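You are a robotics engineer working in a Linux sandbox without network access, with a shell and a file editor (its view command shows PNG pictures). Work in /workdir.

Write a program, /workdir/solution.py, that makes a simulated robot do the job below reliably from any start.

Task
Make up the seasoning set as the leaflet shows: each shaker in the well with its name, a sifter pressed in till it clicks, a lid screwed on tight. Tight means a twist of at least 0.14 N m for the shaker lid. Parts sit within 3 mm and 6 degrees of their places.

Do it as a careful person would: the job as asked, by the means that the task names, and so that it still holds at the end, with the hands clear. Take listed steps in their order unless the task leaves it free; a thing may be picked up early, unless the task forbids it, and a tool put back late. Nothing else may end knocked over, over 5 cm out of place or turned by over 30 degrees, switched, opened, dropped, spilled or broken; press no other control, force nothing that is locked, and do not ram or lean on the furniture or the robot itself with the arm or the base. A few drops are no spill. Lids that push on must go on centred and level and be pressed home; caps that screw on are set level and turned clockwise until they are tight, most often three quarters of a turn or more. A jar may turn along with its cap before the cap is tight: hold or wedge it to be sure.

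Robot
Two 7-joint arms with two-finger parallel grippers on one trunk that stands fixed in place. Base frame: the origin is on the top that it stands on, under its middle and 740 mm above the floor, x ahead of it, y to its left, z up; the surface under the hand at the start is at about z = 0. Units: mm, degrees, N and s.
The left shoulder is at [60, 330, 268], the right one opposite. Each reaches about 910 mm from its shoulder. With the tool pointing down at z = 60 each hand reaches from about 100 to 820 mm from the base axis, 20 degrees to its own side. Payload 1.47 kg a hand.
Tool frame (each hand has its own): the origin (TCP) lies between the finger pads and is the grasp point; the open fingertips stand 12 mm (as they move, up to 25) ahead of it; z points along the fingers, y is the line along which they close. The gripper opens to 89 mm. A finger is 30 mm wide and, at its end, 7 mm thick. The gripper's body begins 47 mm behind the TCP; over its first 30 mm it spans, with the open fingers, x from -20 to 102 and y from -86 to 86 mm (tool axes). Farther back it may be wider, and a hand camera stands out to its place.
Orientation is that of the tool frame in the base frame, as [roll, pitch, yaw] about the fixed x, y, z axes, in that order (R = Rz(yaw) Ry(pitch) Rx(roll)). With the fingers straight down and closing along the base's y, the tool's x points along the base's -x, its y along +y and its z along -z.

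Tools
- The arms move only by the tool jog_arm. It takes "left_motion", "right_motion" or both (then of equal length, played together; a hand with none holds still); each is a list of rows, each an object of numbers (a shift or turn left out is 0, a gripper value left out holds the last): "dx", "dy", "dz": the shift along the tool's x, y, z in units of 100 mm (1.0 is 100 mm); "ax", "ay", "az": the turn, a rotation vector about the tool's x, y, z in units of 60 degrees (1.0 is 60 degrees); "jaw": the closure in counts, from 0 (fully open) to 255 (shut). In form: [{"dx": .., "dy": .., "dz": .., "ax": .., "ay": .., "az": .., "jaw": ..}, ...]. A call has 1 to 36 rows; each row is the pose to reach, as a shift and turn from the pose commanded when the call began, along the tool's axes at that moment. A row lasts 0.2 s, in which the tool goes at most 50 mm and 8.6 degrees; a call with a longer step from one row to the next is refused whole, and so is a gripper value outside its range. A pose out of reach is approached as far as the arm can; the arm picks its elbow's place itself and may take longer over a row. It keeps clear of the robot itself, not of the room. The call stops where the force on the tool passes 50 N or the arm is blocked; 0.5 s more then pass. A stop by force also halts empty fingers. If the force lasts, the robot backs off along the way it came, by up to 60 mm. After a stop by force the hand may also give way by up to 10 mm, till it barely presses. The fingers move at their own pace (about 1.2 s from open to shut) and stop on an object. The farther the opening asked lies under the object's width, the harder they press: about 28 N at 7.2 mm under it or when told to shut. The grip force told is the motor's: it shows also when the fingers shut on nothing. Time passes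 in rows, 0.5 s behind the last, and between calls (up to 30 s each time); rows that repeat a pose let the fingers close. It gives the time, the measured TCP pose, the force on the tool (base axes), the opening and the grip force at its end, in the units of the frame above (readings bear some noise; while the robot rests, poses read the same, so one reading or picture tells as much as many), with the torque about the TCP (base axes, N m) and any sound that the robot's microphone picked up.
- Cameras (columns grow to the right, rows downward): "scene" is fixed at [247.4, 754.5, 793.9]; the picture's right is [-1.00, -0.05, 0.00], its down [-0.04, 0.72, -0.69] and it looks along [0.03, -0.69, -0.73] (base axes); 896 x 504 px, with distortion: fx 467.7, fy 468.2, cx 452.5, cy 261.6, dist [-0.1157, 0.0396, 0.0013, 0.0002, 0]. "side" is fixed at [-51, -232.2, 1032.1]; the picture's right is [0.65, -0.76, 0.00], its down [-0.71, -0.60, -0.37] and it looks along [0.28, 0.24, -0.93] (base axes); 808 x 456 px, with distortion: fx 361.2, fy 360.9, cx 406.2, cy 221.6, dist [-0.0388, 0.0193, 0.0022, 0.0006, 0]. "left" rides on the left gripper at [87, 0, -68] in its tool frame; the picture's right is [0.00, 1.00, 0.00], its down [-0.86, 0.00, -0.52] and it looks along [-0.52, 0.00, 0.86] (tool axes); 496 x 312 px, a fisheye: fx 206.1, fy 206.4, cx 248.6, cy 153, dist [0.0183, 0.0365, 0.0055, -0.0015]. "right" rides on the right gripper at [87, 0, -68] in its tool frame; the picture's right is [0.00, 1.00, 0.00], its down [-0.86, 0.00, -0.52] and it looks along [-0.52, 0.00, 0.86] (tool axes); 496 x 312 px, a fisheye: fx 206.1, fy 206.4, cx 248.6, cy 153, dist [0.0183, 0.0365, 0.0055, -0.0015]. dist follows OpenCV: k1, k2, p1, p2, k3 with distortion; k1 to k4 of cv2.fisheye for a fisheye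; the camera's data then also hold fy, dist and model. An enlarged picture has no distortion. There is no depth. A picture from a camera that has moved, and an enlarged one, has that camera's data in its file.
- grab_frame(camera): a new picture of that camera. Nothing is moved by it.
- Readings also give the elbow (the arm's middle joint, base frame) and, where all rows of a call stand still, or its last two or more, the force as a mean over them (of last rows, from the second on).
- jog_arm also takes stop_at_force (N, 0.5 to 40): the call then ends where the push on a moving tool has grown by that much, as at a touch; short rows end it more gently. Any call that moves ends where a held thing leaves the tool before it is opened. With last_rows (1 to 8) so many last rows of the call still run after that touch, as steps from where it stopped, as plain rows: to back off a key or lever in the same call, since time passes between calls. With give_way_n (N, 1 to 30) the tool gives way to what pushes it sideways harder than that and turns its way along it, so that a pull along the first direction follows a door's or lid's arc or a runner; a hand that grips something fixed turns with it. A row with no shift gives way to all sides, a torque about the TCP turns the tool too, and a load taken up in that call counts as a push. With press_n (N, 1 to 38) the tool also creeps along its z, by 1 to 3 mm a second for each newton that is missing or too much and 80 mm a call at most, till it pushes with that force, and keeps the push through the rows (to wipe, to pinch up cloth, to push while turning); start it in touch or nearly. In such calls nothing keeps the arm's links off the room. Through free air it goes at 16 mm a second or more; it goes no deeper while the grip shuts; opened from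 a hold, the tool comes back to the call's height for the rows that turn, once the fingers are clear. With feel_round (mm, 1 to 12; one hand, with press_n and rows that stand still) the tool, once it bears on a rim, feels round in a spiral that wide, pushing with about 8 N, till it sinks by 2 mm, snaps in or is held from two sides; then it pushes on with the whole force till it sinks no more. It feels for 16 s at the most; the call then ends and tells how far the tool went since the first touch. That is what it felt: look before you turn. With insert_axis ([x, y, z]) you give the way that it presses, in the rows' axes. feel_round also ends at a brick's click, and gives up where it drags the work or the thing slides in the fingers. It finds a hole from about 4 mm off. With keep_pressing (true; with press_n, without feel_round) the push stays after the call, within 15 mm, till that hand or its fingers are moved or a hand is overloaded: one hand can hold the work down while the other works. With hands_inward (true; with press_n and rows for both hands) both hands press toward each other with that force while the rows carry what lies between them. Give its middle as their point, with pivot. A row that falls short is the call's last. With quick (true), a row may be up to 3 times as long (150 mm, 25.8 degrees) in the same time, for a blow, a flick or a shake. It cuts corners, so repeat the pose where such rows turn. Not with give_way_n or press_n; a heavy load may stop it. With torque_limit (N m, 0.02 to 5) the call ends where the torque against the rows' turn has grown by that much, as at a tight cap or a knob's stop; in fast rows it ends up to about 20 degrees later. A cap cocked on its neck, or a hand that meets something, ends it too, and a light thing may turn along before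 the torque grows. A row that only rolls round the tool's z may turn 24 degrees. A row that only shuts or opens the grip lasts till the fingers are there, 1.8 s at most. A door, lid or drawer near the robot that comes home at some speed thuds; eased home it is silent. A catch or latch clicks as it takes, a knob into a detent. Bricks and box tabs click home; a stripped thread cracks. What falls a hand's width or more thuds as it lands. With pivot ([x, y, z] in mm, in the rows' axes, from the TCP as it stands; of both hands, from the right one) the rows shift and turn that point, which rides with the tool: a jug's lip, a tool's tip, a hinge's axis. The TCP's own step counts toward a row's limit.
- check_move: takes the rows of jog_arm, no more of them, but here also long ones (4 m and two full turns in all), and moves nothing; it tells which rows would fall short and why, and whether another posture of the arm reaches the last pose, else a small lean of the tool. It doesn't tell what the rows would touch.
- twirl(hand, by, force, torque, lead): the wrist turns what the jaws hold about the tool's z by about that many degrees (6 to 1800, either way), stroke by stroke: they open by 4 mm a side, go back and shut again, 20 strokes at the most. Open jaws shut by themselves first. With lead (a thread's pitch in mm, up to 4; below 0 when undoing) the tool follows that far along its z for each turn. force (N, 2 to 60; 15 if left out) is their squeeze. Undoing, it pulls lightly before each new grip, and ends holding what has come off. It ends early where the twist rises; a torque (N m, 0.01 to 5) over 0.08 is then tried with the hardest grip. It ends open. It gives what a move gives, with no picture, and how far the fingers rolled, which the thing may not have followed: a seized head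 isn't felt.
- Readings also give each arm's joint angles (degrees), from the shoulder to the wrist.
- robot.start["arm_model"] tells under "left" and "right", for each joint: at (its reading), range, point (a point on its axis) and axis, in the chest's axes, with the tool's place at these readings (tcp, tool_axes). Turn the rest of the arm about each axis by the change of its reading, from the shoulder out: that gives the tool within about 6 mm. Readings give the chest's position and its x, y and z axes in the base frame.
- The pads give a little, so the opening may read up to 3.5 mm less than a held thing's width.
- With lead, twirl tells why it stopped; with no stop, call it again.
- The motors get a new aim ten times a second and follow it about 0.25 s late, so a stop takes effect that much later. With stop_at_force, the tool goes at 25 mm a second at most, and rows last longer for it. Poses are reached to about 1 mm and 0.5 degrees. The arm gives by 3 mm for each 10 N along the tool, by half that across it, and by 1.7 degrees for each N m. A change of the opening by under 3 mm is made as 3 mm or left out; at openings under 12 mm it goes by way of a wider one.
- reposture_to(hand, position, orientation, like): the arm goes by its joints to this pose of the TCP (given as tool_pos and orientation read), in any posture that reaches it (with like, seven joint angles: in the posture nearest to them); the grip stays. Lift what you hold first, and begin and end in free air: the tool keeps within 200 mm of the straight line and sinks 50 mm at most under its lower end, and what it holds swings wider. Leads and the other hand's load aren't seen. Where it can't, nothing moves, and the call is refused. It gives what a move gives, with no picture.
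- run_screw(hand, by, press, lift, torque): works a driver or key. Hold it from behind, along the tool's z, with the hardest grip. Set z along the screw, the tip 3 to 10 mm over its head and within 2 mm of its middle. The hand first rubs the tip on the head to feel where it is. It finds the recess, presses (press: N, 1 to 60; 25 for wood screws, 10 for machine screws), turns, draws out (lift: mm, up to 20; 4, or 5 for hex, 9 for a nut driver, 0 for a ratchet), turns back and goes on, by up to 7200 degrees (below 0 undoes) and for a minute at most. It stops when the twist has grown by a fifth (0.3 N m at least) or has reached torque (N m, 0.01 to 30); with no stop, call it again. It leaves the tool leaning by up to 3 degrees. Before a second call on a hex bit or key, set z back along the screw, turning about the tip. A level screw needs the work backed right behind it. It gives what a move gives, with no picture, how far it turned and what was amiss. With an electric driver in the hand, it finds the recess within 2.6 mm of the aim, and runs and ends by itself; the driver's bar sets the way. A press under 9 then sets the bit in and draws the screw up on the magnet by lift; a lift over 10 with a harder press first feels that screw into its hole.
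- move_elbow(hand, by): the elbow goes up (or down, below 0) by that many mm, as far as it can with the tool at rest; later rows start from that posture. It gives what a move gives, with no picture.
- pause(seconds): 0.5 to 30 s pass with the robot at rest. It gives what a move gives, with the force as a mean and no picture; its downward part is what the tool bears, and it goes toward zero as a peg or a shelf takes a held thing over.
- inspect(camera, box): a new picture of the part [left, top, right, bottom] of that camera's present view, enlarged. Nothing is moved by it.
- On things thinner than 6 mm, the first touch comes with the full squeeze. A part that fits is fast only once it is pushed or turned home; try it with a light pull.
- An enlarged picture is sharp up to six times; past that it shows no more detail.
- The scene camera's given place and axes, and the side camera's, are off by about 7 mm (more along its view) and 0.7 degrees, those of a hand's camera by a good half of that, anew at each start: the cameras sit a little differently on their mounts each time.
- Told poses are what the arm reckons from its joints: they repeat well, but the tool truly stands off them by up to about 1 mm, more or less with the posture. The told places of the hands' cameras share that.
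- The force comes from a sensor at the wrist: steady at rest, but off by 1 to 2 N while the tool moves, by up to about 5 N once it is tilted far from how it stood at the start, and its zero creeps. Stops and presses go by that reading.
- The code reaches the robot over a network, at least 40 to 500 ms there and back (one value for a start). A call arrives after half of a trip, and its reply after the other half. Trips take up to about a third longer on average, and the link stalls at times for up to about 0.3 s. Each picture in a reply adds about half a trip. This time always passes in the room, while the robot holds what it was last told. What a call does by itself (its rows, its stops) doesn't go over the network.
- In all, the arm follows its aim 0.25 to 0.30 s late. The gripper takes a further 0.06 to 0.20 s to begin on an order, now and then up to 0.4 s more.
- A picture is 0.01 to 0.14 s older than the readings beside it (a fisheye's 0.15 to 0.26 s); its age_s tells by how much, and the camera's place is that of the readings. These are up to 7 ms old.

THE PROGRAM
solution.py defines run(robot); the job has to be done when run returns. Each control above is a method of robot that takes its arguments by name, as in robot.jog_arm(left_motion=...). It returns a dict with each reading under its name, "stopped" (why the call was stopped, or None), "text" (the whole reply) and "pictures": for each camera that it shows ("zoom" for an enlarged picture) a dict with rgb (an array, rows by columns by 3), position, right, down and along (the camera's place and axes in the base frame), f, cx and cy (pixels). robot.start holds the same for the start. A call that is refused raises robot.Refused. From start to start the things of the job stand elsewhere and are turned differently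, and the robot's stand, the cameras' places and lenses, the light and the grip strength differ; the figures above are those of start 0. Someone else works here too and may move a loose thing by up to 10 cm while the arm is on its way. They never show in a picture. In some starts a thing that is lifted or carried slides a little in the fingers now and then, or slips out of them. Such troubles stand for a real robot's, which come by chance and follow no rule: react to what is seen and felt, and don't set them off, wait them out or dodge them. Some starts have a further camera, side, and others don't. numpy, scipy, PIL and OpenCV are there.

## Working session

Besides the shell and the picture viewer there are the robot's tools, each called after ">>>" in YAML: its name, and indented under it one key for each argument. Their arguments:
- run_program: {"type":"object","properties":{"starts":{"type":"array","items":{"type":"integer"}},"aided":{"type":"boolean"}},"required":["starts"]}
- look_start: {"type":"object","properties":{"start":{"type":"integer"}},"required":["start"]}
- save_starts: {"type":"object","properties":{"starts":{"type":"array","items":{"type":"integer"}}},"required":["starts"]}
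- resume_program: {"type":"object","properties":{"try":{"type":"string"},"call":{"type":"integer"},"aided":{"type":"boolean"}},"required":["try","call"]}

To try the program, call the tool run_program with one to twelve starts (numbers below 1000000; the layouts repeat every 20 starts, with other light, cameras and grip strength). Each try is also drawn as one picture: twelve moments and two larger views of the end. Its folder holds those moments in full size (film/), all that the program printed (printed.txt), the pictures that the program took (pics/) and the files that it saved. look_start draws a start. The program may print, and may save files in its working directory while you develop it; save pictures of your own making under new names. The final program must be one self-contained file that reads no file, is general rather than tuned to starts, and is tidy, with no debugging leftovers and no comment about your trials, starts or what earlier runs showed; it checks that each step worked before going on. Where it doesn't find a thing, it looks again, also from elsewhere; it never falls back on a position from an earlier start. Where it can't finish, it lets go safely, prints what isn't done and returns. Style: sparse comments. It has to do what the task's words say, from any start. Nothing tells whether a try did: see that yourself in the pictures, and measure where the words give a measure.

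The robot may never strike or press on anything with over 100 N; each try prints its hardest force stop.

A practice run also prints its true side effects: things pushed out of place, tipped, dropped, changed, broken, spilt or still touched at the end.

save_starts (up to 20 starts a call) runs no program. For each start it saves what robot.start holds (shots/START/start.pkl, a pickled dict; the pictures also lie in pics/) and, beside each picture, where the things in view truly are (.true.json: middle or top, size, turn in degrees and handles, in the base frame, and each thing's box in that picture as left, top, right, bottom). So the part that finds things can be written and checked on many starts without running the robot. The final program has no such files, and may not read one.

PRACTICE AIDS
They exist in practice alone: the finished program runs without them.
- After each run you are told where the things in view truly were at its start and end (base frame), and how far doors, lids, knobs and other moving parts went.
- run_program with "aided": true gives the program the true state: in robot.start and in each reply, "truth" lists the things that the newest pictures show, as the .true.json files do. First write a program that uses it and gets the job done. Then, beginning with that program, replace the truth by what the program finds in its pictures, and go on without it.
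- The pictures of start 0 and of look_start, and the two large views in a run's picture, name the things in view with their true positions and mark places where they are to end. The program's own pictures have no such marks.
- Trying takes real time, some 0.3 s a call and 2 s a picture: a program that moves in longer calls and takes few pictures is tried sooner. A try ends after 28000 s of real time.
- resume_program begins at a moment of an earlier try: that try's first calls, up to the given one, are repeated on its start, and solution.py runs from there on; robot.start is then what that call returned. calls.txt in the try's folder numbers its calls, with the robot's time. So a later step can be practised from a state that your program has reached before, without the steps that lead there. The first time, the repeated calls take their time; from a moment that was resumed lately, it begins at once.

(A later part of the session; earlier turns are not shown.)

```bash
cd /workdir/dev; ls -la; cat build.sh; wc -l p*.py
```

```text
total 128428
drwxr-xr-x  2 agent agent      4096 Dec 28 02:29 .
drwxr-xr-x 14 agent agent      4096 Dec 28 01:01 ..
-rw-r--r--  1 agent agent      1833 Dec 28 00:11 a.txt
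-rw-r--r--  1 agent agent       815 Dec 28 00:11 b.txt
-rw-r--r--  1 agent agent      4051 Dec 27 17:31 base.py
-rwxr-xr-x  1 agent agent       325 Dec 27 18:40 build.sh
-rw-r--r--  1 agent agent      9893 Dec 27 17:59 cal.pkl
-rw-r--r--  1 agent agent       744 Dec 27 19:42 calls.py
-rw-r--r--  1 agent agent       241 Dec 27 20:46 capdata.py
-rw-r--r--  1 agent agent 127026875 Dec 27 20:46 caps.pkl
-rw-r--r--  1 agent agent      2853 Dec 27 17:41 collect.py
-rw-r--r--  1 agent agent       203 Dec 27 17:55 data.py
-rw-r--r--  1 agent agent      5482 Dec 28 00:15 dbg.py
-rw-r--r--  1 agent agent       597 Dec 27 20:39 drops.py
-rw-r--r--  1 agent agent      5413 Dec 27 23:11 dry.py
-rw-r--r--  1 agent agent      1703 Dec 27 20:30 e1.py
-rw-r--r--  1 agent agent      2048 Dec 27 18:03 e_reach.py
-rw-r--r--  1 agent agent       610 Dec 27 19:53 ed.py
-rw-r--r--  1 agent agent      1503 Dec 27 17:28 exp.py
-rw-r--r--  1 agent agent   2520512 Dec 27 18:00 faces.pkl
-rw-r--r--  1 agent agent      1277 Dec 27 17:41 fake.py
-rw-r--r--  1 agent agent      2678 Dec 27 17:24 kin.py
-rw-r--r--  1 agent agent       814 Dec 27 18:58 lg.py
-rw-r--r--  1 agent agent      1843 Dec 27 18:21 lib.py
-rw-r--r--  1 agent agent       618 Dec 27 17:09 mont.py
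-rw-r--r--  1 agent agent       731 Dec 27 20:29 offjob.py
-rw-r--r--  1 agent agent      6514 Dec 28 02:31 p0_geom.py
-rw-r--r--  1 agent agent     14741 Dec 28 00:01 p1_arm.py
-rw-r--r--  1 agent agent      2686 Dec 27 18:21 p2_view.py
-rw-r--r--  1 agent agent     11991 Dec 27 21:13 p3_fit.py
-rw-r--r--  1 agent agent     12428 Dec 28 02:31 p4_find.py
-rw-r--r--  1 agent agent     10258 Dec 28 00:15 p5_plan.py
-rw-r--r--  1 agent agent     24645 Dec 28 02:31 p6_job.py
-rw-r--r--  1 agent agent   1492424 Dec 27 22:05 self.pkl
-rw-r--r--  1 agent agent     13430 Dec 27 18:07 shakers.pkl
-rw-r--r--  1 agent agent       766 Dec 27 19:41 show.py
-rw-r--r--  1 agent agent       574 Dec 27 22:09 sm.py
-rw-r--r--  1 agent agent      4713 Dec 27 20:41 stray.py
-rw-r--r--  1 agent agent       292 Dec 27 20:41 t1.py
-rw-r--r--  1 agent agent       899 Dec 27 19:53 t2.py
-rw-r--r--  1 agent agent      1336 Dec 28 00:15 t_0.py
-rw-r--r--  1 agent agent      1175 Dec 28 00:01 t_11.py
-rw-r--r--  1 agent agent       600 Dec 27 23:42 t_19.py
-rw-r--r--  1 agent agent       411 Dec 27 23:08 t_202.py
-rw-r--r--  1 agent agent       660 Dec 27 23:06 t_203.py
-rw-r--r--  1 agent agent       653 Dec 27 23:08 t_206.py
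-rw-r--r--  1 agent agent       976 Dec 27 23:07 t_207.py
-rw-r--r--  1 agent agent       489 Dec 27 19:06 t_a.py
-rw-r--r--  1 agent agent       709 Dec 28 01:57 t_blk.py
-rw-r--r--  1 agent agent       963 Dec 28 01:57 t_blk2.py
-rw-r--r--  1 agent agent      1370 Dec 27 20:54 t_c2.py
-rw-r--r--  1 agent agent      1225 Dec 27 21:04 t_c3.py
-rw-r--r--  1 agent agent      1365 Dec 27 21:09 t_c4.py
-rw-r--r--  1 agent agent      1255 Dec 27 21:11 t_c5.py
-rw-r--r--  1 agent agent       605 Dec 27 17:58 t_cal.py
-rw-r--r--  1 agent agent      1588 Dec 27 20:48 t_caps.py
-rw-r--r--  1 agent agent      1436 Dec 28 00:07 t_drop.py
-rw-r--r--  1 agent agent       676 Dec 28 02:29 t_fb.py
-rw-r--r--  1 agent agent      1592 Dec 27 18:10 t_find.py
-rw-r--r--  1 agent agent       436 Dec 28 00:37 t_fl.py
-rw-r--r--  1 agent agent       950 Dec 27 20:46 t_flip.py
-rw-r--r--  1 agent agent       549 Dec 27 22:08 t_fol.py
-rw-r--r--  1 agent agent       823 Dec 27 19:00 t_held.py
-rw-r--r--  1 agent agent       896 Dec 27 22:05 t_ins.py
-rw-r--r--  1 agent agent       974 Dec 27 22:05 t_jumps.py
-rw-r--r--  1 agent agent       837 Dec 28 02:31 t_lab.py
-rw-r--r--  1 agent agent       725 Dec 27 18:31 t_lab2.py
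-rw-r--r--  1 agent agent       543 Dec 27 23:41 t_lay.py
-rw-r--r--  1 agent agent      2575 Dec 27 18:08 t_lid.py
-rw-r--r--  1 agent agent       454 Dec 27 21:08 t_loads.py
-rw-r--r--  1 agent agent       655 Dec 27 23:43 t_map.py
-rw-r--r--  1 agent agent       421 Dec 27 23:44 t_prof.py
-rw-r--r--  1 agent agent       826 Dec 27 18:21 t_read.py
-rw-r--r--  1 agent agent      2830 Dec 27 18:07 t_reg.py
-rw-r--r--  1 agent agent      2191 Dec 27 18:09 t_reg2.py
-rw-r--r--  1 agent agent      1608 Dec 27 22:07 t_seat.py
-rw-r--r--  1 agent agent      1135 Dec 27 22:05 t_self.py
-rw-r--r--  1 agent agent      1019 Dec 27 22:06 t_self2.py
-rw-r--r--  1 agent agent      1050 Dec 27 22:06 t_self3.py
-rw-r--r--  1 agent agent      1271 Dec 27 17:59 t_sh.py
-rw-r--r--  1 agent agent      1277 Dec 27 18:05 t_sh2.py
-rw-r--r--  1 agent agent      1847 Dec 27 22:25 t_sm.py
-rw-r--r--  1 agent agent       404 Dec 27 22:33 t_sm2.py
-rw-r--r--  1 agent agent       799 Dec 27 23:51 t_v.py
-rw-r--r--  1 agent agent      1270 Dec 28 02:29 t_wells.py
-rw-r--r--  1 agent agent      3332 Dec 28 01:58 x_collect.py
-rw-r--r--  1 agent agent      2687 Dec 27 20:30 x_drop.py
-rw-r--r--  1 agent agent       535 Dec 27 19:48 x_head.py
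-rw-r--r--  1 agent agent       716 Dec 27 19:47 x_release.py
-rw-r--r--  1 agent agent      3558 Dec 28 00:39 x_stress.py
#!/bin/bash
# build.sh [debug files...]
cd /workdir/dev
python3 - "$@" <<'P'
import sys, glob
parts=[open(f).read().strip('\n') for f in sorted(glob.glob('p[0-9]_*.py'))+sys.argv[1:]]
open('/workdir/solution.py','w').write('\n\n\n'.join(parts)+'\n')
P
python3 -m py_compile /workdir/solution.py && wc -l /workdir/solution.py
  196 p0_geom.py
  290 p1_arm.py
   60 p2_view.py
  213 p3_fit.py
  243 p4_find.py
  191 p5_plan.py
  498 p6_job.py
 1691 total
```

```bash
cd /workdir/dev; cat p0_geom.py p1_arm.py
```

```text
"""Makes up the seasoning set: shakers into their wells, sifters pressed in, lids screwed on."""
import functools
import heapq
import itertools
import re
from collections import namedtuple

import cv2
import numpy as np
from scipy.spatial.transform import Rotation

UP = np.array([0.0, 0.0, 1.0])
FLIP = np.diag([1.0, -1.0, -1.0])
SPICES = ('garlic', 'paprika', 'basil', 'pepper')

# Sizes in mm. A thing's frame has its origin in the middle and z along its axis.
SIZE = {'shaker': (42, 42, 72), 'sifter': (34, 34, 11), 'lid': (42, 42, 20), 'neck': (34, 34, 0), 'block': (304, 96, 30),
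        'leaflet': (420, 4, 297), 'lid board': (220, 220, 10), 'shaker board': (190, 190, 10)}
ROUND = ('sifter', 'lid', 'post')
WELL_X, WELL_Y, WELL_WIDTH, WELL_FLOOR = (-112.5, -37.5, 37.5, 112.5), 12.0, 44.0, 10.0
BOARD_TOP = 10.0
LEAFLET_LEAN = 27.0
NECK_WIDTH, NECK_TOP = 34.0, WELL_FLOOR + 72
SIFTER_TOP = NECK_TOP + 4
LID_TOP = NECK_TOP + 8
THREAD_PITCH, LID_TORQUE = 4.0, 0.25

CAMERA_AT = np.array([87.0, 0.0, -68.0])
CAMERA_AXES = np.array([[0, 1, 0], [-0.8557, 0, -0.5175], [-0.5175, 0, 0.8557]])
OPEN, AJAR = 89.0, 54.0
CLEARANCE = 16.0
TRIES = 4  # with one grip


class Trouble(Exception):
    """A step did not work out."""


class Shifted(Trouble):
    """A held thing is no longer held as it was."""


class Slipped(Shifted):
    """A held thing has left the fingers."""

    def __init__(self, part):
        super().__init__(f'the {part.name} has slipped out of the fingers')
        self.part = part


# ---------------------------------------------------------------- geometry

def rv(degrees):
    return Rotation.from_rotvec(degrees, degrees=True).as_matrix()


def rotvec(R):
    return Rotation.from_matrix(R).as_rotvec(degrees=True)


def ry(a):
    c, s = np.cos(a), np.sin(a)
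    o = np.zeros_like(c)
    return np.stack([c, o, s, o, o + 1, o, -s, o, c], -1).reshape(np.shape(c) + (3, 3))


def rz(a):
    c, s = np.cos(a), np.sin(a)
    o = np.zeros_like(c)
    return np.stack([c, -s, o, s, c, o, o, o, o + 1], -1).reshape(np.shape(c) + (3, 3))


def yawed(degrees):
    return rz(np.radians(degrees))


def wrap(angle, period=360):
    return (angle + period / 2) % period - period / 2


def unit(v):
    return v / (np.linalg.norm(v, axis=-1, keepdims=True) + 1e-12)


def bearing(v):
    return np.degrees(np.arctan2(v[1], v[0]))


def at_height(p, z):
    return np.array([p[0], p[1], z], float)


def lean_of(axis):
    """The rotation vector that takes the vertical to an axis."""
    across = np.cross(UP, axis)
    return unit(across) * np.degrees(np.arctan2(np.linalg.norm(across), axis[2]))


def facing(heading, pitch=0.0):
    """Fingers down, the camera's side toward heading; pitch swings the fingers to that side."""
    return yawed(heading) @ FLIP @ ry(np.radians(pitch))


def heading_and_lean(R):
    lean = lean_of(-R[:, 2])
    return bearing(rv(-lean) @ R[:, 0]), lean


def lattice(low, high, step):
    """Points on the faces of a box."""
    ticks = [np.linspace(a, b, int(np.ceil(abs(b - a) / step)) + 1) for a, b in zip(low, high)]
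    points = np.stack(np.meshgrid(*ticks, indexing='ij'), -1).reshape(-1, 3)
    return points[(np.isclose(points, low) | np.isclose(points, high)).any(1)]


class Thing:
    def __init__(self, kind, p, R=np.eye(3), size=None, name=None):
        self.kind, self.name = kind, name or kind
        self.p, self.R = np.array(p, float), np.array(R, float)
        self.half = np.array(SIZE[kind] if size is None else size, float) / 2
        self.score = self.match = 0.0

    def moved(self, p, R=None):
        return Thing(self.kind, p, self.R if R is None else R, 2 * self.half, self.name)

    def place(self, points):
        return np.asarray(points, float) @ self.R.T + self.p

    def outline(self, margin=0.0, step=14):
        """Points on the thing's surface, or a margin outside it."""
        points = lattice(-self.half - margin, self.half + margin, step)
        if self.kind in ROUND:
            points[:, :2] = unit(points[:, :2]) * np.abs(points[:, :2]).max(1, keepdims=True)
        return self.place(points)

    @property
    def tilt(self):
        return np.degrees(np.arccos(np.clip(self.R[2, 2], -1, 1)))

    @property
    def yaw(self):
        return bearing(self.R[:, 0])

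    def distance(self, points):
        """Signed distance of points from the thing."""
        local = (points - self.p) @ self.R
        if self.kind in ROUND:
            return box_distance(np.stack([np.hypot(local[..., 0], local[..., 1]), local[..., 2]], -1), self.half[1:])
        return box_distance(local, self.half)

    def hides(self, points, eye):
        """Whether the thing's box lies between the eye and each point."""
        start, way = (eye - self.p) @ self.R, (points - eye) @ self.R
        way = np.where(np.abs(way) < 1e-6, 1e-6, way)
        a, b = (-self.half - start) / way, (self.half - start) / way
        enter, leave = np.minimum(a, b).max(-1), np.maximum(a, b).min(-1)
        return (enter < leave) & (enter < 0.99) & (leave > 0)


TABLE = Thing('table', (300, 0, -50), size=(3000, 3000, 100))


def box_distance(local, half):
    out = np.abs(local) - half
    return np.linalg.norm(np.maximum(out, 0), axis=-1) + np.minimum(out.max(-1), 0)


def tip_reach(width):
    """How far the fingertips stand ahead of the TCP: the fingers swing on 55 mm links."""
    return np.sqrt(55 ** 2 - (width / 2 - 9) ** 2) - 30


def finger_boxes(width):
    y, z = width / 2, tip_reach(width)
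    boxes = [((-15, y, z - 9), (15, y + 7, z)), ((-15, y, z - 42), (15, y + 13.5, z - 9)),
             ((-15, y, z - 58), (15, y + 22, z - 42)), ((-15, y, z - 90), (15, y + 43, z - 58))]
    return boxes + [((a[0], -b[1], a[2]), (b[0], -a[1], b[2])) for a, b in boxes]


HAND_BODY = np.vstack([lattice(*box, 22) for box in (
    ((-22, -52, -77), (22, 52, -47)), ((-42, -55, -150), (42, 55, -77)), ((-68, -25, -170), (-42, 25, -95)),
    ((66, -20, -92), (104, 20, -47)), ((42, -10, -125), (66, 10, -75)), ((-48, -48, -290), (48, 48, -150)))])


@functools.lru_cache(64)
def hand_points(width):
    return np.vstack([HAND_BODY] + [lattice(*box, 8 if box[1][2] > 0 else 16) for box in finger_boxes(width)])


def gap(points, obstacles):
    """The least distance of some points from a list of things."""
    low, high = points.min(0), points.max(0)
    near = [t for t in obstacles if (np.maximum(low - t.p, t.p - high) < np.abs(t.R) @ t.half + 40).all()]
    return min([40.0] + [t.distance(points).min() for t in near])


# ---------------------------------------------------------------- arms

class Chain:
    """Closed-form kinematics of one arm, from the model that the robot tells."""

    def __init__(self, model, chest):
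        points = np.array(model['point'] + [model['tcp']], float)
        axes = np.array(model['axis'], float)
        for j, angle in enumerate(model['at']):
            back = rv(-angle * axes[j] / np.linalg.norm(axes[j]))
            points[j + 1:] = (points[j + 1:] - points[j]) @ back.T + points[j]
            axes[j + 1:] = axes[j + 1:] @ back.T
        self.sign = np.sign(axes[:, 1] + axes[:, 2])
        self.limits = np.array(model['range'], float)
        self.shoulder = points[0] + chest
        self.upper, self.fore, self.hand = np.diff(points[[0, 3, 5, 7]], axis=0) * [1, 0, 1]

    def postures(self, p, R):
        """All postures (degrees) that reach a pose, with three points at the elbow and three more along the forearm."""
        q7 = np.radians(np.arange(-174.0, 175, 2))
        R6 = R @ np.diag([-1.0, -1, 1]) @ rz(-q7)
        reach = p - R6 @ self.hand - self.shoulder
        a, b = np.linalg.norm(self.upper), np.linalg.norm(self.fore)
        with np.errstate(invalid='ignore'):
            bend = np.arccos(((reach ** 2).sum(1) - a * a - b * b) / (2 * a * b))
            q4 = bend + np.arctan2(*self.upper[::2]) - np.arctan2(*self.fore[::2])
            v = ry(-q4) @ self.upper + self.fore
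            u = np.einsum('nji,nj->ni', R6, reach)
            q5 = np.arcsin(-u[:, 1] / v[:, 0])
        q4, q7, u, v, R6 = (np.concatenate([x, x]) for x in (q4, q7, u, v, R6))
        q5 = np.r_[q5, np.pi - q5]
        q6 = np.arctan2(v[:, 0] * np.cos(q5), v[:, 2]) - np.arctan2(u[:, 0], u[:, 2])
        R4 = R6 @ ry(-q6) @ rz(-q5)
        R3 = R4 @ ry(-q4)
        q1 = np.arctan2(R3[:, 1, 2], R3[:, 0, 2])
        q2 = np.arccos(np.clip(R3[:, 2, 2], -1, 1))
        q3 = np.arctan2(R3[:, 2, 1], -R3[:, 2, 0])
        q = np.degrees(np.c_[q1, q2, q3, q4, q5, q6, q7])
        q = np.r_[q, q * [1, -1, 1, 1, 1, 1, 1] + [180, 0, 180, 0, 0, 0, 0]] * self.sign
        q[:, [0, 2, 4, 5]] = wrap(q[:, [0, 2, 4, 5]])
        elbow = self.shoulder + R3 @ self.upper
        forearm = [elbow + R4 @ (self.fore * (1, 1, share)) for share in (0, 0.5, 0.75, 1)]
        outline = np.stack([elbow, elbow - R3[:, :, 0] * self.upper[0], *forearm], 1)
        outline = np.r_[outline, outline]
        ok = ((q > self.limits[:, 0]) & (q < self.limits[:, 1])).all(1)
        return q[ok], outline[ok]

    def rated(self, p, R):
        """Postures for a pose and their costs: elbow and wrist bent, joints off their ends, links clear of wall, pole and shoulder."""
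        q, outline = self.postures(p, R)
        margin = np.minimum(q - self.limits[:, 0], self.limits[:, 1] - q)
        margin[:, 3] = 2 * np.minimum(q[:, 3] - 30, margin[:, 3])
        margin[:, 5] = np.minimum(q[:, 5] - 3, margin[:, 5])
        sideways = np.abs((outline[:, 0] - self.shoulder) @ unit(np.cross(UP, p - self.shoulder)))
        outward = -outline[:, :3, 1].min(1) - 330
        hand = np.broadcast_to(p - np.outer((60, 130, 200), R[:, 2]), (len(q), 3, 3))
        links = (np.concatenate([outline[:, 3:], hand], 1) - self.shoulder) @ yawed(self.sign[0] * q[:, 0])
        room = np.minimum(np.linalg.norm(np.abs(links) - (0, 70, 0), axis=2).min(1) - 124,
                          np.linalg.norm(outline[:, :, :2], axis=2).min(1) - 75)
        cost = ((np.clip(30 - margin, 0, None) ** 2).sum(1) / 100 + (sideways / 130) ** 2 + (q[:, 2] / 120) ** 2
                + (q[:, 4] / 80) ** 2 + (np.clip(outward - 45, 0, None) / 15) ** 2 + (np.clip(20 - room, 0, None) / 10) ** 2)
        ok = (outline[:, 0, 2] > 290) & (outward < 85) & (room > 0) & (margin.min(1) > 4) & (np.abs(q[:, 4]) < 120)
        return q[ok], cost[ok]

    def strain(self, *poses):
        """How hard it is for the arm to go through some poses that lie close together."""
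        q, spent = self.rated(*poses[0])
        for pose in poses[1:]:
            q, spent, _ = self.step(q, spent, *pose)
        crossing = max(-poses[0][0][1] * np.sign(self.shoulder[1]) - 130, 0) / 25
        return min(spent, default=np.inf) / len(poses) + crossing

    def easiest(self, p, R):
        q, cost = self.rated(p, R)
        return q[cost.argmin()]

    def roll(self, q):
        """How far the hand is rolled clockwise from having its camera outward."""
        return self.sign[6] * q[6]

    def step(self, before, spent, p, R):
        """The postures for a pose that can follow some others, their costs so far, and which one each follows best."""
        q, cost = self.rated(p, R) if len(before) else (before, spent)
        if not len(q):
            return q, cost, None
        change = q[:, None] - before
        total = spent + (change ** 2) @ [0.3, 1, 0.3, 1, 1, 1, 0.2] / 40 ** 2 + ((change[..., 0] + change[..., 2]) / 40) ** 2
        slope = np.sin(np.radians(np.maximum(np.abs(q[:, None, 1]), np.abs(before[:, 1]))))
        swing = np.abs(change[..., [0, 2]]).max(-1) * slope
        total[(swing > 35) | (np.abs(change[..., [1, 3, 4, 5]]).max(-1) > 60)] = np.inf
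        ok = np.isfinite(total).any(1)
        return q[ok], (cost + total.min(1))[ok], total.argmin(1)[ok]

    def follow(self, poses, start, square):
        """The cheapest run of postures through some poses, and its cost.

        With square, it ends with the shoulder's bulges pointing sideways, out of the other arm's way."""
        layers = [(np.array([start]), np.zeros(1), None)]
        for pose in poses:
            layers.append(self.step(*layers[-1][:2], *pose))
        q, spent, _ = layers[-1]
        if not len(q):
            return None, np.inf
        spent = spent + square * (q[:, 0] / 10) ** 2
        index, run = spent.argmin(), []
        for q, _, came in layers[:0:-1]:
            run.append(q[index])
            index = came[index]
        return run[::-1], spent.min()


class Arm:
    def __init__(self, robot, side, readings):
        self.robot, self.side, self.readings = robot, side, readings
        self.chain = Chain(robot.start['arm_model'][side], np.array(robot.start['chest position']))
        self.lens = robot.start['pictures'][side]
        self.mount = np.zeros(6)
        self.load = None  # the held thing, in the tool's frame
        self.gripped = 0.0  # the opening at which it was taken
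        self.faults = 0  # tries that have failed with this grip
        self.heard = ''

    @property
    def p(self):
        return np.array(self.readings[self.side + '_tool_pos'], float)

    @property
    def R(self):
        return Rotation.from_euler('xyz', self.readings[self.side + '_orientation'], degrees=True).as_matrix()

    @property
    def joints(self):
        return np.array(self.readings[self.side + '_joint angles'], float)

    @property
    def width(self):
        return self.readings[self.side + '_gripper_width']

    @property
    def held(self):
        return self.load.moved(self.p + self.R @ self.load.p, self.R @ self.load.R)

    def call(self, control, **arguments):
        try:
            reply = getattr(self.robot, control)(**arguments)
        except self.robot.Refused as refusal:
            raise Trouble(f'{control} was refused: {refusal}')
        self.readings.update(reply)
        self.heard += ' '.join(re.findall('heard:.*', reply['text']))
        if self.load is None:
            return reply
        if 'left the tool' in (reply['stopped'] or ''):
            self.rest()
        if self.width < 0.65 * self.gripped:
            lost, self.load = self.held, None
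            raise Slipped(lost)
        if self.load.kind == 'shaker' and self.width < NECK_WIDTH + 4 < self.gripped:
            self.load.p -= 32 * self.load.R[:, 2]
            self.gripped, self.faults = self.width, TRIES
            raise Shifted(f'the {self.load.name} hangs by its neck')
        return reply

    def jog(self, rows, **options):
        return self.call('jog_arm', **{self.side + '_motion': rows}, **options)

    def line(self, p, R, step, **options):
        shift, turn = self.R.T @ (p - self.p), rotvec(self.R.T @ R)
        count = int(np.clip(np.ceil(max(np.linalg.norm(shift) / step, np.linalg.norm(turn) / 6)), 1, 36))
        whole = np.r_[shift / 100, turn / 60]
        return self.jog([dict(zip(('dx', 'dy', 'dz', 'ax', 'ay', 'az'), (whole * (i + 1) / count).tolist()))
                         for i in range(count)], **options)

    def glide(self, p, R=None):
        """A straight move through free air."""
        R = self.R if R is None else R
        for _ in range(2):
            stopped = self.line(p, R, 14)['stopped']
            if stopped:
                raise Trouble(stopped)
            if np.linalg.norm(self.p - p) < 4:
                return
        raise Trouble(f'the {self.side} arm fell short')

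    def feel(self, p, force, step=2.0):
        """A slow straight move that ends at a touch; tells whether it did."""
        return bool(self.line(p, self.R, step, stop_at_force=force)['stopped'])

    def settle(self, p, R, slack=0.25):
        """Works off the last millimetre."""
        for k in range(10):
            miss, turn = p - self.p, rotvec(R @ self.R.T)
            if max(np.linalg.norm(miss * (1, 1, 0.3)), 0.6 * np.linalg.norm(turn)) < slack + 0.06 * k:
                break
            self.line(self.p + 0.6 * miss, rv(0.6 * turn) @ self.R, 5)

    def grip(self, width):
        self.jog([{'jaw': float(np.clip(255 * (1 - width / OPEN), 0, 255))}])

    def release(self):
        self.load = None
        self.grip(self.width + 11)

    def rest(self):
        self.call('pause', seconds=0.5)

    def shape(self):
        return np.vstack([hand_points(self.width)] + ([] if self.load is None else [self.load.outline()]))

    def route(self, p, R, height, ease, haste, arc):
        """Poses from here to a goal: up, across at a height, down.

        The way across may ease in to a handy reach, do its turning early or late, and arc round the shoulder."""
        shoulder = self.chain.shoulder[:2]
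        (a0, lean0), (a1, lean1) = heading_and_lean(self.R), heading_and_lean(R)
        out0, out1 = self.p[:2] - shoulder, p[:2] - shoulder
        if ease:
            out0, out1 = (unit(out) * np.clip(np.linalg.norm(out), 280, 600) for out in (out0, out1))
        b0, b1 = bearing(out0), bearing(out1)
        guess0, guess1 = b0 - self.chain.roll(self.joints), b1 - self.chain.roll(self.chain.easiest(p, R))
        a0, a1 = guess0 + wrap(a0 - guess0), guess1 + wrap(a1 - guess1)
        z0, z1 = max(height, self.p[2]), max(height, p[2])
        turns = max(abs(a1 - a0) / 100, np.linalg.norm(lean1 - lean0) / 20) * (1 + abs(haste))
        count = int(np.ceil(max(np.linalg.norm(out1 - out0) / 130, abs(b1 - b0) / 25, turns, abs(z1 - z0) / 130, 1)))
        raised = at_height(shoulder + out0, z0)
        poses = [(raised, self.R)] if np.linalg.norm(raised - self.p) > 3 else []
        for t in np.arange(1, count + 1) / count:
            out, turned_by = out0 + t * (out1 - out0), np.clip(t + haste * min(t, 1 - t), 0, 1)
            if arc:
                radius = (1 - t) * np.linalg.norm(out0) + t * np.linalg.norm(out1)
                out = yawed(b0 + t * (b1 - b0))[:2, 0] * radius
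            poses.append((at_height(shoulder + out, z0 + t * (z1 - z0)),
                          rv(lean0 + turned_by * (lean1 - lean0)) @ facing(a0 + turned_by * (a1 - a0))))
        return poses + [(p, R)] * int(np.linalg.norm(poses[-1][0] - p) > 1)

    def clears(self, poses, obstacles):
        """Whether a route keeps its distance; near its ends it only has to come no closer than they are."""
        shape, poses = self.shape(), [(self.p, self.R)] + poses
        ends = [(p, min(gap(shape @ R.T + p, obstacles) - 1, CLEARANCE)) for p, R in (poses[0], poses[-1])]
        for (p0, R0), (p1, R1) in zip(poses, poses[1:]):
            turn = rotvec(R0.T @ R1)
            for t in np.arange(1, 7) / 6:
                p = p0 + t * (p1 - p0)
                needed = min(least + np.linalg.norm((p - end)[:2]) / 5 for end, least in ends)
                if gap(shape @ (R0 @ rv(t * turn)).T + p, obstacles) < min(needed, CLEARANCE):
                    return False
        return True

    def travel(self, p, R, obstacles, onward=(), square=False):
        """Goes to a pose through free air, arriving in a posture that suits the poses to follow."""
        p = np.array(p, float)
        if self.chain.strain((p, R), *onward) == np.inf:
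            raise Trouble(f'the {self.side} arm cannot reach {p.round()}')
        lowest, ways = min(self.p[2], p[2]), []
        for height in [lowest] + [z for z in (110, 140, 175, 220, 270, 330) if z > lowest + 10]:
            for haste, ease, arc in itertools.product((0, 1, -1), (False, True), (True, False)):
                if (haste or ease) and ways:
                    break
                poses = self.route(p, R, height, ease, haste, arc)
                if self.clears(poses, obstacles):
                    run, cost = self.chain.follow(poses + list(onward), self.joints, square)
                    ways += [] if run is None else [(cost / len(run) + height / 30, poses, run)]
            if any(way[0] < height / 30 + 2.5 for way in ways):
                break
        if not ways:
            raise Trouble(f'the {self.side} arm finds no way to {p.round()}')
        for (point, frame), q in zip(*min(ways, key=lambda way: way[0])[1:]):
            angles = Rotation.from_matrix(frame).as_euler('xyz', degrees=True)
            reply = self.call('reposture_to', hand=self.side, position=point.tolist(),
                              orientation=angles.tolist(), like=q.tolist())
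            if reply['stopped']:
                self.rest()
                raise Trouble(reply['stopped'])
        self.rest()

    def picture(self, points):
        """An enlarged picture that takes in some points."""
        rays = (points - self.p - self.R @ CAMERA_AT) @ self.R @ CAMERA_AXES.T
        angle = np.arctan2(np.hypot(rays[:, 0], rays[:, 1]), rays[:, 2])[:, None]
        bent = angle * np.polyval([*self.lens['dist'][::-1], 1], angle ** 2)
        pixels = (self.lens['cx'], self.lens['cy']) + self.lens['f'] * bent * unit(rays[:, :2])
        box = np.clip(np.r_[pixels.min(0), pixels.max(0)], 0, np.tile(self.lens['rgb'].shape[1::-1], 2))
        if min(box[2:] - box[:2]) < 15:
            raise Trouble(f'the place is out of the {self.side} camera\'s view')
        return self.zoom(box)

    def zoom(self, box):
        reply = self.call('inspect', camera=self.side, box=[int(v) for v in box])
        return View(reply['pictures']['zoom'], self, self.width)
```

```bash
cd /workdir/dev; cat p2_view.py p3_fit.py
```

```text
# ---------------------------------------------------------------- pictures

# Pictures are judged by three tints, from log colour: lightness, greyness (against wood) and greenness.
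TINTS = np.array([[1 / 3, 1 / 3, 1 / 3], [-1, 0, 1], [-0.5, 1, -0.5]], np.float32)


class View:
    """A hand camera's enlarged picture; its pose follows the arm's present estimate of the camera's mount."""

    def __init__(self, picture, arm, width):
        self.picture, self.arm = picture, arm
        self.told = np.array([picture['right'], picture['down'], picture['along']], float)
        self.size = np.array(picture['rgb'].shape[1::-1])
        self.colours = [cv2.GaussianBlur(picture['rgb'].astype(np.float32), (0, 0), 0.7) + 4]
        for _ in range(5):
            self.colours.append(cv2.pyrDown(self.colours[-1]))
        self.tinted = [np.log(level) @ TINTS.T for level in self.colours]
        tool = self.told.T @ CAMERA_AXES
        tcp = picture['position'] - tool @ CAMERA_AT
        self.fingers = [Thing('finger', tcp + tool @ np.add(a, b) / 2, tool, np.subtract(b, a) + 3)
                        for a, b in finger_boxes(width)]

    @property
    def position(self):
        return self.picture['position'] + self.arm.mount[:3] @ self.told

    @property
    def matrix(self):
        pic = self.picture
        lens = np.array([[pic['f'], 0, pic['cx']], [0, pic['f'], pic['cy']], [0, 0, 1]])
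        return lens @ rv(self.arm.mount[3:]) @ self.told

    def project(self, points):
        return flatten((points - self.position) @ self.matrix.T)

    def scale(self, point):
        """Pixels for each mm at a point."""
        return self.picture['f'] / max((point - self.position) @ self.told[2], 20)

    def inside(self, pixels, border=2):
        return ((pixels > border) & (pixels < self.size - 1 - border)).all(-1)

    def sees(self, points, blockers=()):
        seen = self.inside(self.project(points))
        for thing in (*self.fingers, *blockers):
            seen &= ~thing.hides(points, self.position)
        return seen


def flatten(rays):
    return rays[..., :2] / np.maximum(rays[..., 2:], 1)


def sample(levels, pixels, sigma):
    """A picture's values at some pixels, smoothed over about sigma pixels; NaN outside it."""
    level = int(np.clip(round(np.log2(sigma / 0.8)), 0, len(levels) - 1))
    where = (pixels.reshape(-1, 2) / 2 ** level).astype(np.float32)
    table = np.concatenate([where, np.zeros((256 - len(where) % 256, 2), np.float32)]).reshape(-1, 256, 2)
    values = cv2.remap(levels[level], table, None, cv2.INTER_LINEAR, borderValue=(np.nan,) * 4)
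    return values.reshape(-1, 3)[:len(where)].reshape(pixels.shape[:-1] + (3,))
# ---------------------------------------------------------------- fitting things to pictures

# How the tints fall across a border, from its inner to its outer side; 1 is a clear border.
GREY, LIGHT, PALE, HOLE, BOARD, ANY = (0, 4, 0), (4, 0, 0), (2, 3, 0), (-3, 0, 0), (3, -1, 8), (0, 0, 0)
BORDER = np.dtype([('at', 'f4', 3), ('out', 'f4', 3), ('face', 'f4', 3), ('key', 'f4', 3), ('room', 'f4'), ('exact', '?')])


def straight(a, b, out, face, key, room, step, exact=True):
    """A border from a to b on a face; room is how far its two sides keep their looks."""
    count = max(round(np.linalg.norm(np.subtract(b, a)) / step), 1)
    return np.array([(a + np.subtract(b, a) * (i + 0.5) / count, out, face, key, room, exact)
                     for i in range(count)], BORDER)


def circle(x, y, z, radius, key, room, count, slope=0):
    """A round border; with a slope it counts only on the side that is near the camera (or far, below 0)."""
    outs = rz(np.arange(count) * 2 * np.pi / count)[:, :, 0]
    return np.array([((x, y, z) + radius * out, out, unit(UP + slope * out), key, room, True) for out in outs], BORDER)


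def hoop(z, radius, end, room, count):
    """The end of a round wall, as seen on that wall."""
    borders = circle(0, 0, z, radius, ANY, room, count)
    borders['face'], borders['out'] = borders['out'], end * UP
    return borders


def rectangle(x, y, z, length, width, key, room, step, corner=2):
    sides = []
    for turn, (a, b) in zip(rz(np.arange(4) * np.pi / 2), [(length / 2, width / 2), (width / 2, length / 2)] * 2):
        sides.append(straight(turn @ (a, corner - b, z) + (x, y, 0), turn @ (a, b - corner, z) + (x, y, 0),
                              turn[:, 0], UP, key, room, step))
    return np.concatenate(sides)


def turned(borders, R):
    borders = borders.copy()
    for field in ('at', 'out', 'face'):
        borders[field] = borders[field] @ R.T
    return borders


def shaker_borders():
    front, side = np.array([1, 0, 0]), np.array([0, 1, 0])
    face = [straight((x, -15, z), (x, 15, z), out * UP, front, PALE, room, 4.5)
            for x, z, out, room in ((21.2, 10.2, 1, 3), (21.2, -1.9, -1, 3), (20.5, 15.8, -1, 4), (20.6, -30.6, 1, 3))]
    for s in (-1, 1):
        face += [straight((21.3, 16.05 * s, -1), (21.3, 16.05 * s, 9), s * side, front, PALE, 2, 3.4),
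                 straight((20.5, 20 * s, -28), (20.5, 20 * s, 14), -s * side, front, PALE, 6, 8, False),
                 straight((0, 16.5 * s, 26), (0, 16.5 * s, 35), s * side, front, GREY, 6, 4, False)]
    face.append(straight((20, -17, 22), (20, 17, 22), front, UP, GREY, 6, 5, False))
    return np.concatenate([turned(np.concatenate(face), yawed(90 * k)) for k in range(4)]
                          + [circle(0, 0, 35.9, 17, PALE, 2, 24), circle(0, 0, 35.3, 13.65, np.negative(LIGHT), 2, 20)])


SIFTER_HOLES = np.concatenate([circle(x, y, 5.5, 1.8, HOLE, 1.8, 10)
                               for x, y, _ in [(0, 0, 0), *8 * rz(np.arange(6) * np.pi / 3)[:, :, 0]]])
BORDERS = {
    'shaker': shaker_borders(),
    'lid': np.concatenate([circle(0, 0, 10, 19.65, ANY, 4, 48), hoop(9.1, 20.55, 1, 4, 48), hoop(-10, 20.7, -1, 4, 24),
                           turned(circle(0, 0, 10, 20.7, ANY, 3, 36), FLIP), turned(circle(0, 0, 10, 18.3, ANY, 2, 36), FLIP)]),
    'sifter': np.concatenate([circle(0, 0, 5.5, 16.4, ANY, 4, 36), hoop(1.5, 16.87, -1, 2, 24), SIFTER_HOLES, turned(SIFTER_HOLES, FLIP),
                              turned(circle(0, 0, -1.5, 16.8, ANY, 3, 36), FLIP), turned(circle(0, 0, 5.5, 12.6, ANY, 2, 24), FLIP)]),
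    'lid board': rectangle(0, 0, 5, 220, 220, BOARD, 12, 10, 14),
    'shaker board': rectangle(0, 0, 5, 190, 190, BOARD, 12, 10, 14),
    'leaflet': np.concatenate([straight((-205, -2, -148.5), (205, -2, -148.5), -UP, (0, -1, 0), GREY, 16, 8)] + [
        straight((210 * s, -2, -145), (210 * s, -2, 30), (s, 0, 0), (0, -1, 0), GREY, 16, 8) for s in (-1, 1)]),
    'block': np.concatenate([rectangle(0, 0, 15, 304, 96, PALE, 12, 6)]
                            + [rectangle(x, WELL_Y, 15, WELL_WIDTH, WELL_WIDTH, np.negative(LIGHT), 12, 5) for x in WELL_X]),
}

# Caps in the fingers lie in shadow and in front of anything; so does a sifter in its shaker.
CLOSE_BORDERS = {
    'shaker': BORDERS['shaker'],
    'neck': np.concatenate([circle(0, 0, 0, 13.4, ANY, 2, 48), circle(0, 0, 0, 17, ANY, 2, 48)]),
    'lid': np.concatenate([circle(0, 0, 10, 19.65, ANY, 3, 72), circle(0, 0, -10, 20.7, ANY, 4, 48, 50),
                           circle(0, 0, 8.9, 20.5, ANY, 1, 32, 50)]),
    'sifter': np.concatenate([circle(0, 0, 5.5, 16.25, ANY, 3, 48, -3.5), circle(0, 0, 1.5, 16.87, ANY, 2, 24, 50), SIFTER_HOLES]),
}


def clearness(fall, key):
    clear = sum(fall[..., k] * key[..., k] for k in range(3))
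    return clear if key.any(-1).all() else np.where(key.any(-1), clear, 4 * np.linalg.norm(fall, axis=-1))


def agreement(borders, views, p, R, blur):
    """For many poses, how well the pictures show borders where a thing would have them, give or take blur mm."""
    blur = min(blur, borders['room'].max())
    step = borders['out'] * np.minimum(blur, borders['room'])[:, None]
    sides = np.concatenate([borders['at'] - step, borders['at'] + step]).astype(np.float32)
    sides = np.c_[sides, np.ones(len(sides), np.float32)]
    total = np.zeros(len(p))
    for view in views:
        near = view.inside(view.project(p), -np.linalg.norm(step + borders['at'], axis=1).max() * view.scale(p.mean(0)))
        if not near.any():
            continue
        away = p[near] - view.position
        poses = (view.matrix @ np.concatenate([R[near], away[..., None]], 2)).astype(np.float32)
        u, v, depth = (poses[:, k] @ sides.T for k in range(3))
        depth = np.maximum(depth, 1)
        tints = sample(view.tinted, np.stack([u / depth, v / depth], -1), 0.45 * blur * view.scale(p[near].mean(0)))
        clear = clearness(tints[:, :len(borders)] - tints[:, len(borders):], borders['key'])
        eye = -np.einsum('nij,ni->nj', R[near], away).astype(np.float32)
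        shown = (eye @ borders['face'].T - (borders['at'] * borders['face']).sum(1)) / np.linalg.norm(eye, axis=1)[:, None]
        total[near] += np.nansum(np.clip(3 * shown - 0.3, 0, 1) * (clear / (1 + np.abs(clear)) - 0.15), 1)
    return total / len(borders)


def search(thing, views, spread, blurs, borders=None, count=200, axes=np.eye(3)):
    """Moves a thing to where it agrees best with the pictures; spread is in mm and degrees, along the axes."""
    borders = BORDERS[thing.kind] if borders is None else borders
    random = np.random.default_rng(0)
    mean, root = np.zeros(6), np.diag(np.array(spread, float)) @ np.kron(np.eye(2), axes.T)
    for blur in blurs:
        tries = mean + random.standard_normal((count, len(root))) @ root
        tries[0] = mean
        score = agreement(borders, views, thing.p + tries[:, :3], rv(tries[:, 3:]) @ thing.R, blur)
        best = tries[np.argsort(-score)[:count // 12]]
        root = np.vstack([(best - best.mean(0)) * 1.1 / np.sqrt(len(best)), 0.3 * np.linalg.qr(root)[1]])
        mean = best[:len(best) // 2].mean(0)
    found = thing.moved(thing.p + mean[:3], rv(mean[3:]) @ thing.R)
    found.score = score.max()
    return found


def sightings(view, thing, reach, blockers=(), borders=None):
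    """Where a thing's borders lie in a picture, within reach mm: points, pixels, directions across, and clearness."""
    borders = BORDERS[thing.kind] if borders is None else borders
    points = thing.place(borders['at'])
    facing_us = (unit(view.position - points) * (borders['face'] @ thing.R.T)).sum(1)
    keep = borders['exact'] & (facing_us > 0.2) & view.sees(points, blockers)
    borders, points = borders[keep], points[keep]
    at, scale = view.project(points), view.scale(thing.p)
    along = unit(view.project(points + np.cross(borders['face'], borders['out']) @ thing.R.T) - at)
    across = view.project(points + borders['out'] @ thing.R.T) - at
    across -= along * (across * along).sum(1, keepdims=True)
    span = np.maximum(np.minimum(reach * scale, 0.7 * borders['room'] * np.linalg.norm(across, axis=1)), 2.0)
    across = unit(across)
    sigma = max(reach * scale / 8, 1.0)
    ticks = np.linspace(-1, 1, 21)
    line = at[:, None] + across[:, None] * (span[:, None] * ticks)[..., None]
    inner, outer = (sum(sample(view.colours, line + (side * across + shift * along)[:, None] * sigma, sigma)
                        for shift in (-2, 0, 2)) for side in (-1.2, 1.2))
    fall = 3 * (inner - outer) / np.mean(inner + outer, 1, keepdims=True) @ TINTS.T
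    clear = np.nan_to_num(clearness(fall, borders['key'][:, None]))
    peaks = (clear[:, 1:-1] >= clear[:, 2:]) & (clear[:, 1:-1] > clear[:, :-2])
    best = (clear[:, 1:-1] * peaks * np.exp(-ticks[1:-1] ** 2)).argmax(1)
    row = np.arange(len(best))
    a, b, c = (clear[row, best + k] for k in range(3))
    offset = (ticks[best + 1] + 0.1 * np.clip((a - c) / (2 * (a - 2 * b + c) - 1e-9), -1, 1)) * span
    return borders['at'], at + across * offset[:, None], across / scale, np.clip(2 * b - 0.2, 0, 1) * peaks[row, best]


def misfit(view, thing, seen):
    local, pixels, across, _ = seen
    return ((view.project(thing.place(local)) - pixels) * across).sum(1)


def solve(misfits, weights, start, spread, tolerance):
    """Robust least squares, with each unknown held near zero by its spread."""
    x, spread = np.array(start, float), np.array(spread, float)
    free = np.flatnonzero(spread)
    for _ in range(5):
        r = misfits(x)
        J = np.array([(misfits(x + 0.01 * np.eye(len(x))[k]) - r) / 0.01 for k in free]).T.reshape(len(r), len(free))
        w = weights / (1 + (r / tolerance) ** 2) ** 2 / 0.4 ** 2
        hold = 1 / spread[free] ** 2
        x[free] -= np.linalg.solve(J.T * w @ J + np.diag(hold), J.T * w @ r + hold * x[free])
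    return x


def fit(thing, views, spread, reaches=(2.5, 1.5, 1.0), blockers=(), borders=None, axes=np.eye(3)):
    """Lays a thing's borders onto those in the pictures. Its match is the share of them that is found in place."""
    def posed(x):
        return thing.moved(thing.p + axes @ x[:3], rv(axes @ x[3:]) @ thing.R)

    def misfits(x):
        return np.concatenate([misfit(view, posed(x), s) for view, s in zip(views, seen)])

    x = np.zeros(6)
    for reach in reaches:
        seen = [sightings(view, posed(x), reach, blockers, borders) for view in views]
        weights = np.concatenate([s[3] for s in seen])
        x = solve(misfits, weights, x, spread, 0.6 * reach)
    found = posed(x)
    found.score = thing.score
    found.match = (weights * np.exp(-(misfits(x) / (0.6 * min(reach, 1))) ** 2)).sum() / max(len(weights), 20)
    return found


def calibrate(arm, views, block):
    """Finds how a hand's camera sits on its mount from several pictures of the block; gives the block's place."""
    def misfits(x):
        arm.mount = x[:6]
        posed = [block.moved(block.p + x[6:9] + slack[:3], yawed(x[9]) @ block.R @ rv(slack[3:])) for slack in x[10:].reshape(-1, 6)]
        return np.concatenate([misfit(*each) for each in zip(views, posed, seen)])

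    seen, matches = [], []
    for view in views:
        alone = search(block, [view], (6, 6, 5, 0, 0, 1.5), (8, 6, 4, 3, 2, 1.5))
        alone = fit(alone, [view], (9, 9, 9, 1, 1, 3), (3, 2, 1.2))
        seen.append(sightings(view, alone, 1.2))
        matches.append(alone.match)
    # Besides the mount and the block, each picture has a little slack: the arm stands off its told poses.
    spread = (3, 3, 3, 0.35, 0.35, 0.35, 20, 20, 0, 5) + (0.4, 0.4, 0.4, 1, 0.15, 0.04) * len(views)
    x = np.r_[arm.mount, np.zeros(len(spread) - 6)]
    for tolerance in (20, 3, 1):
        x = solve(misfits, np.concatenate([s[3] * (match > 0.5) for s, match in zip(seen, matches)]), x, spread, tolerance)
    arm.mount = x[:6]
    block = block.moved(block.p + x[6:9], yawed(x[9]) @ block.R)
    block.match = np.median(matches)
    return block
```

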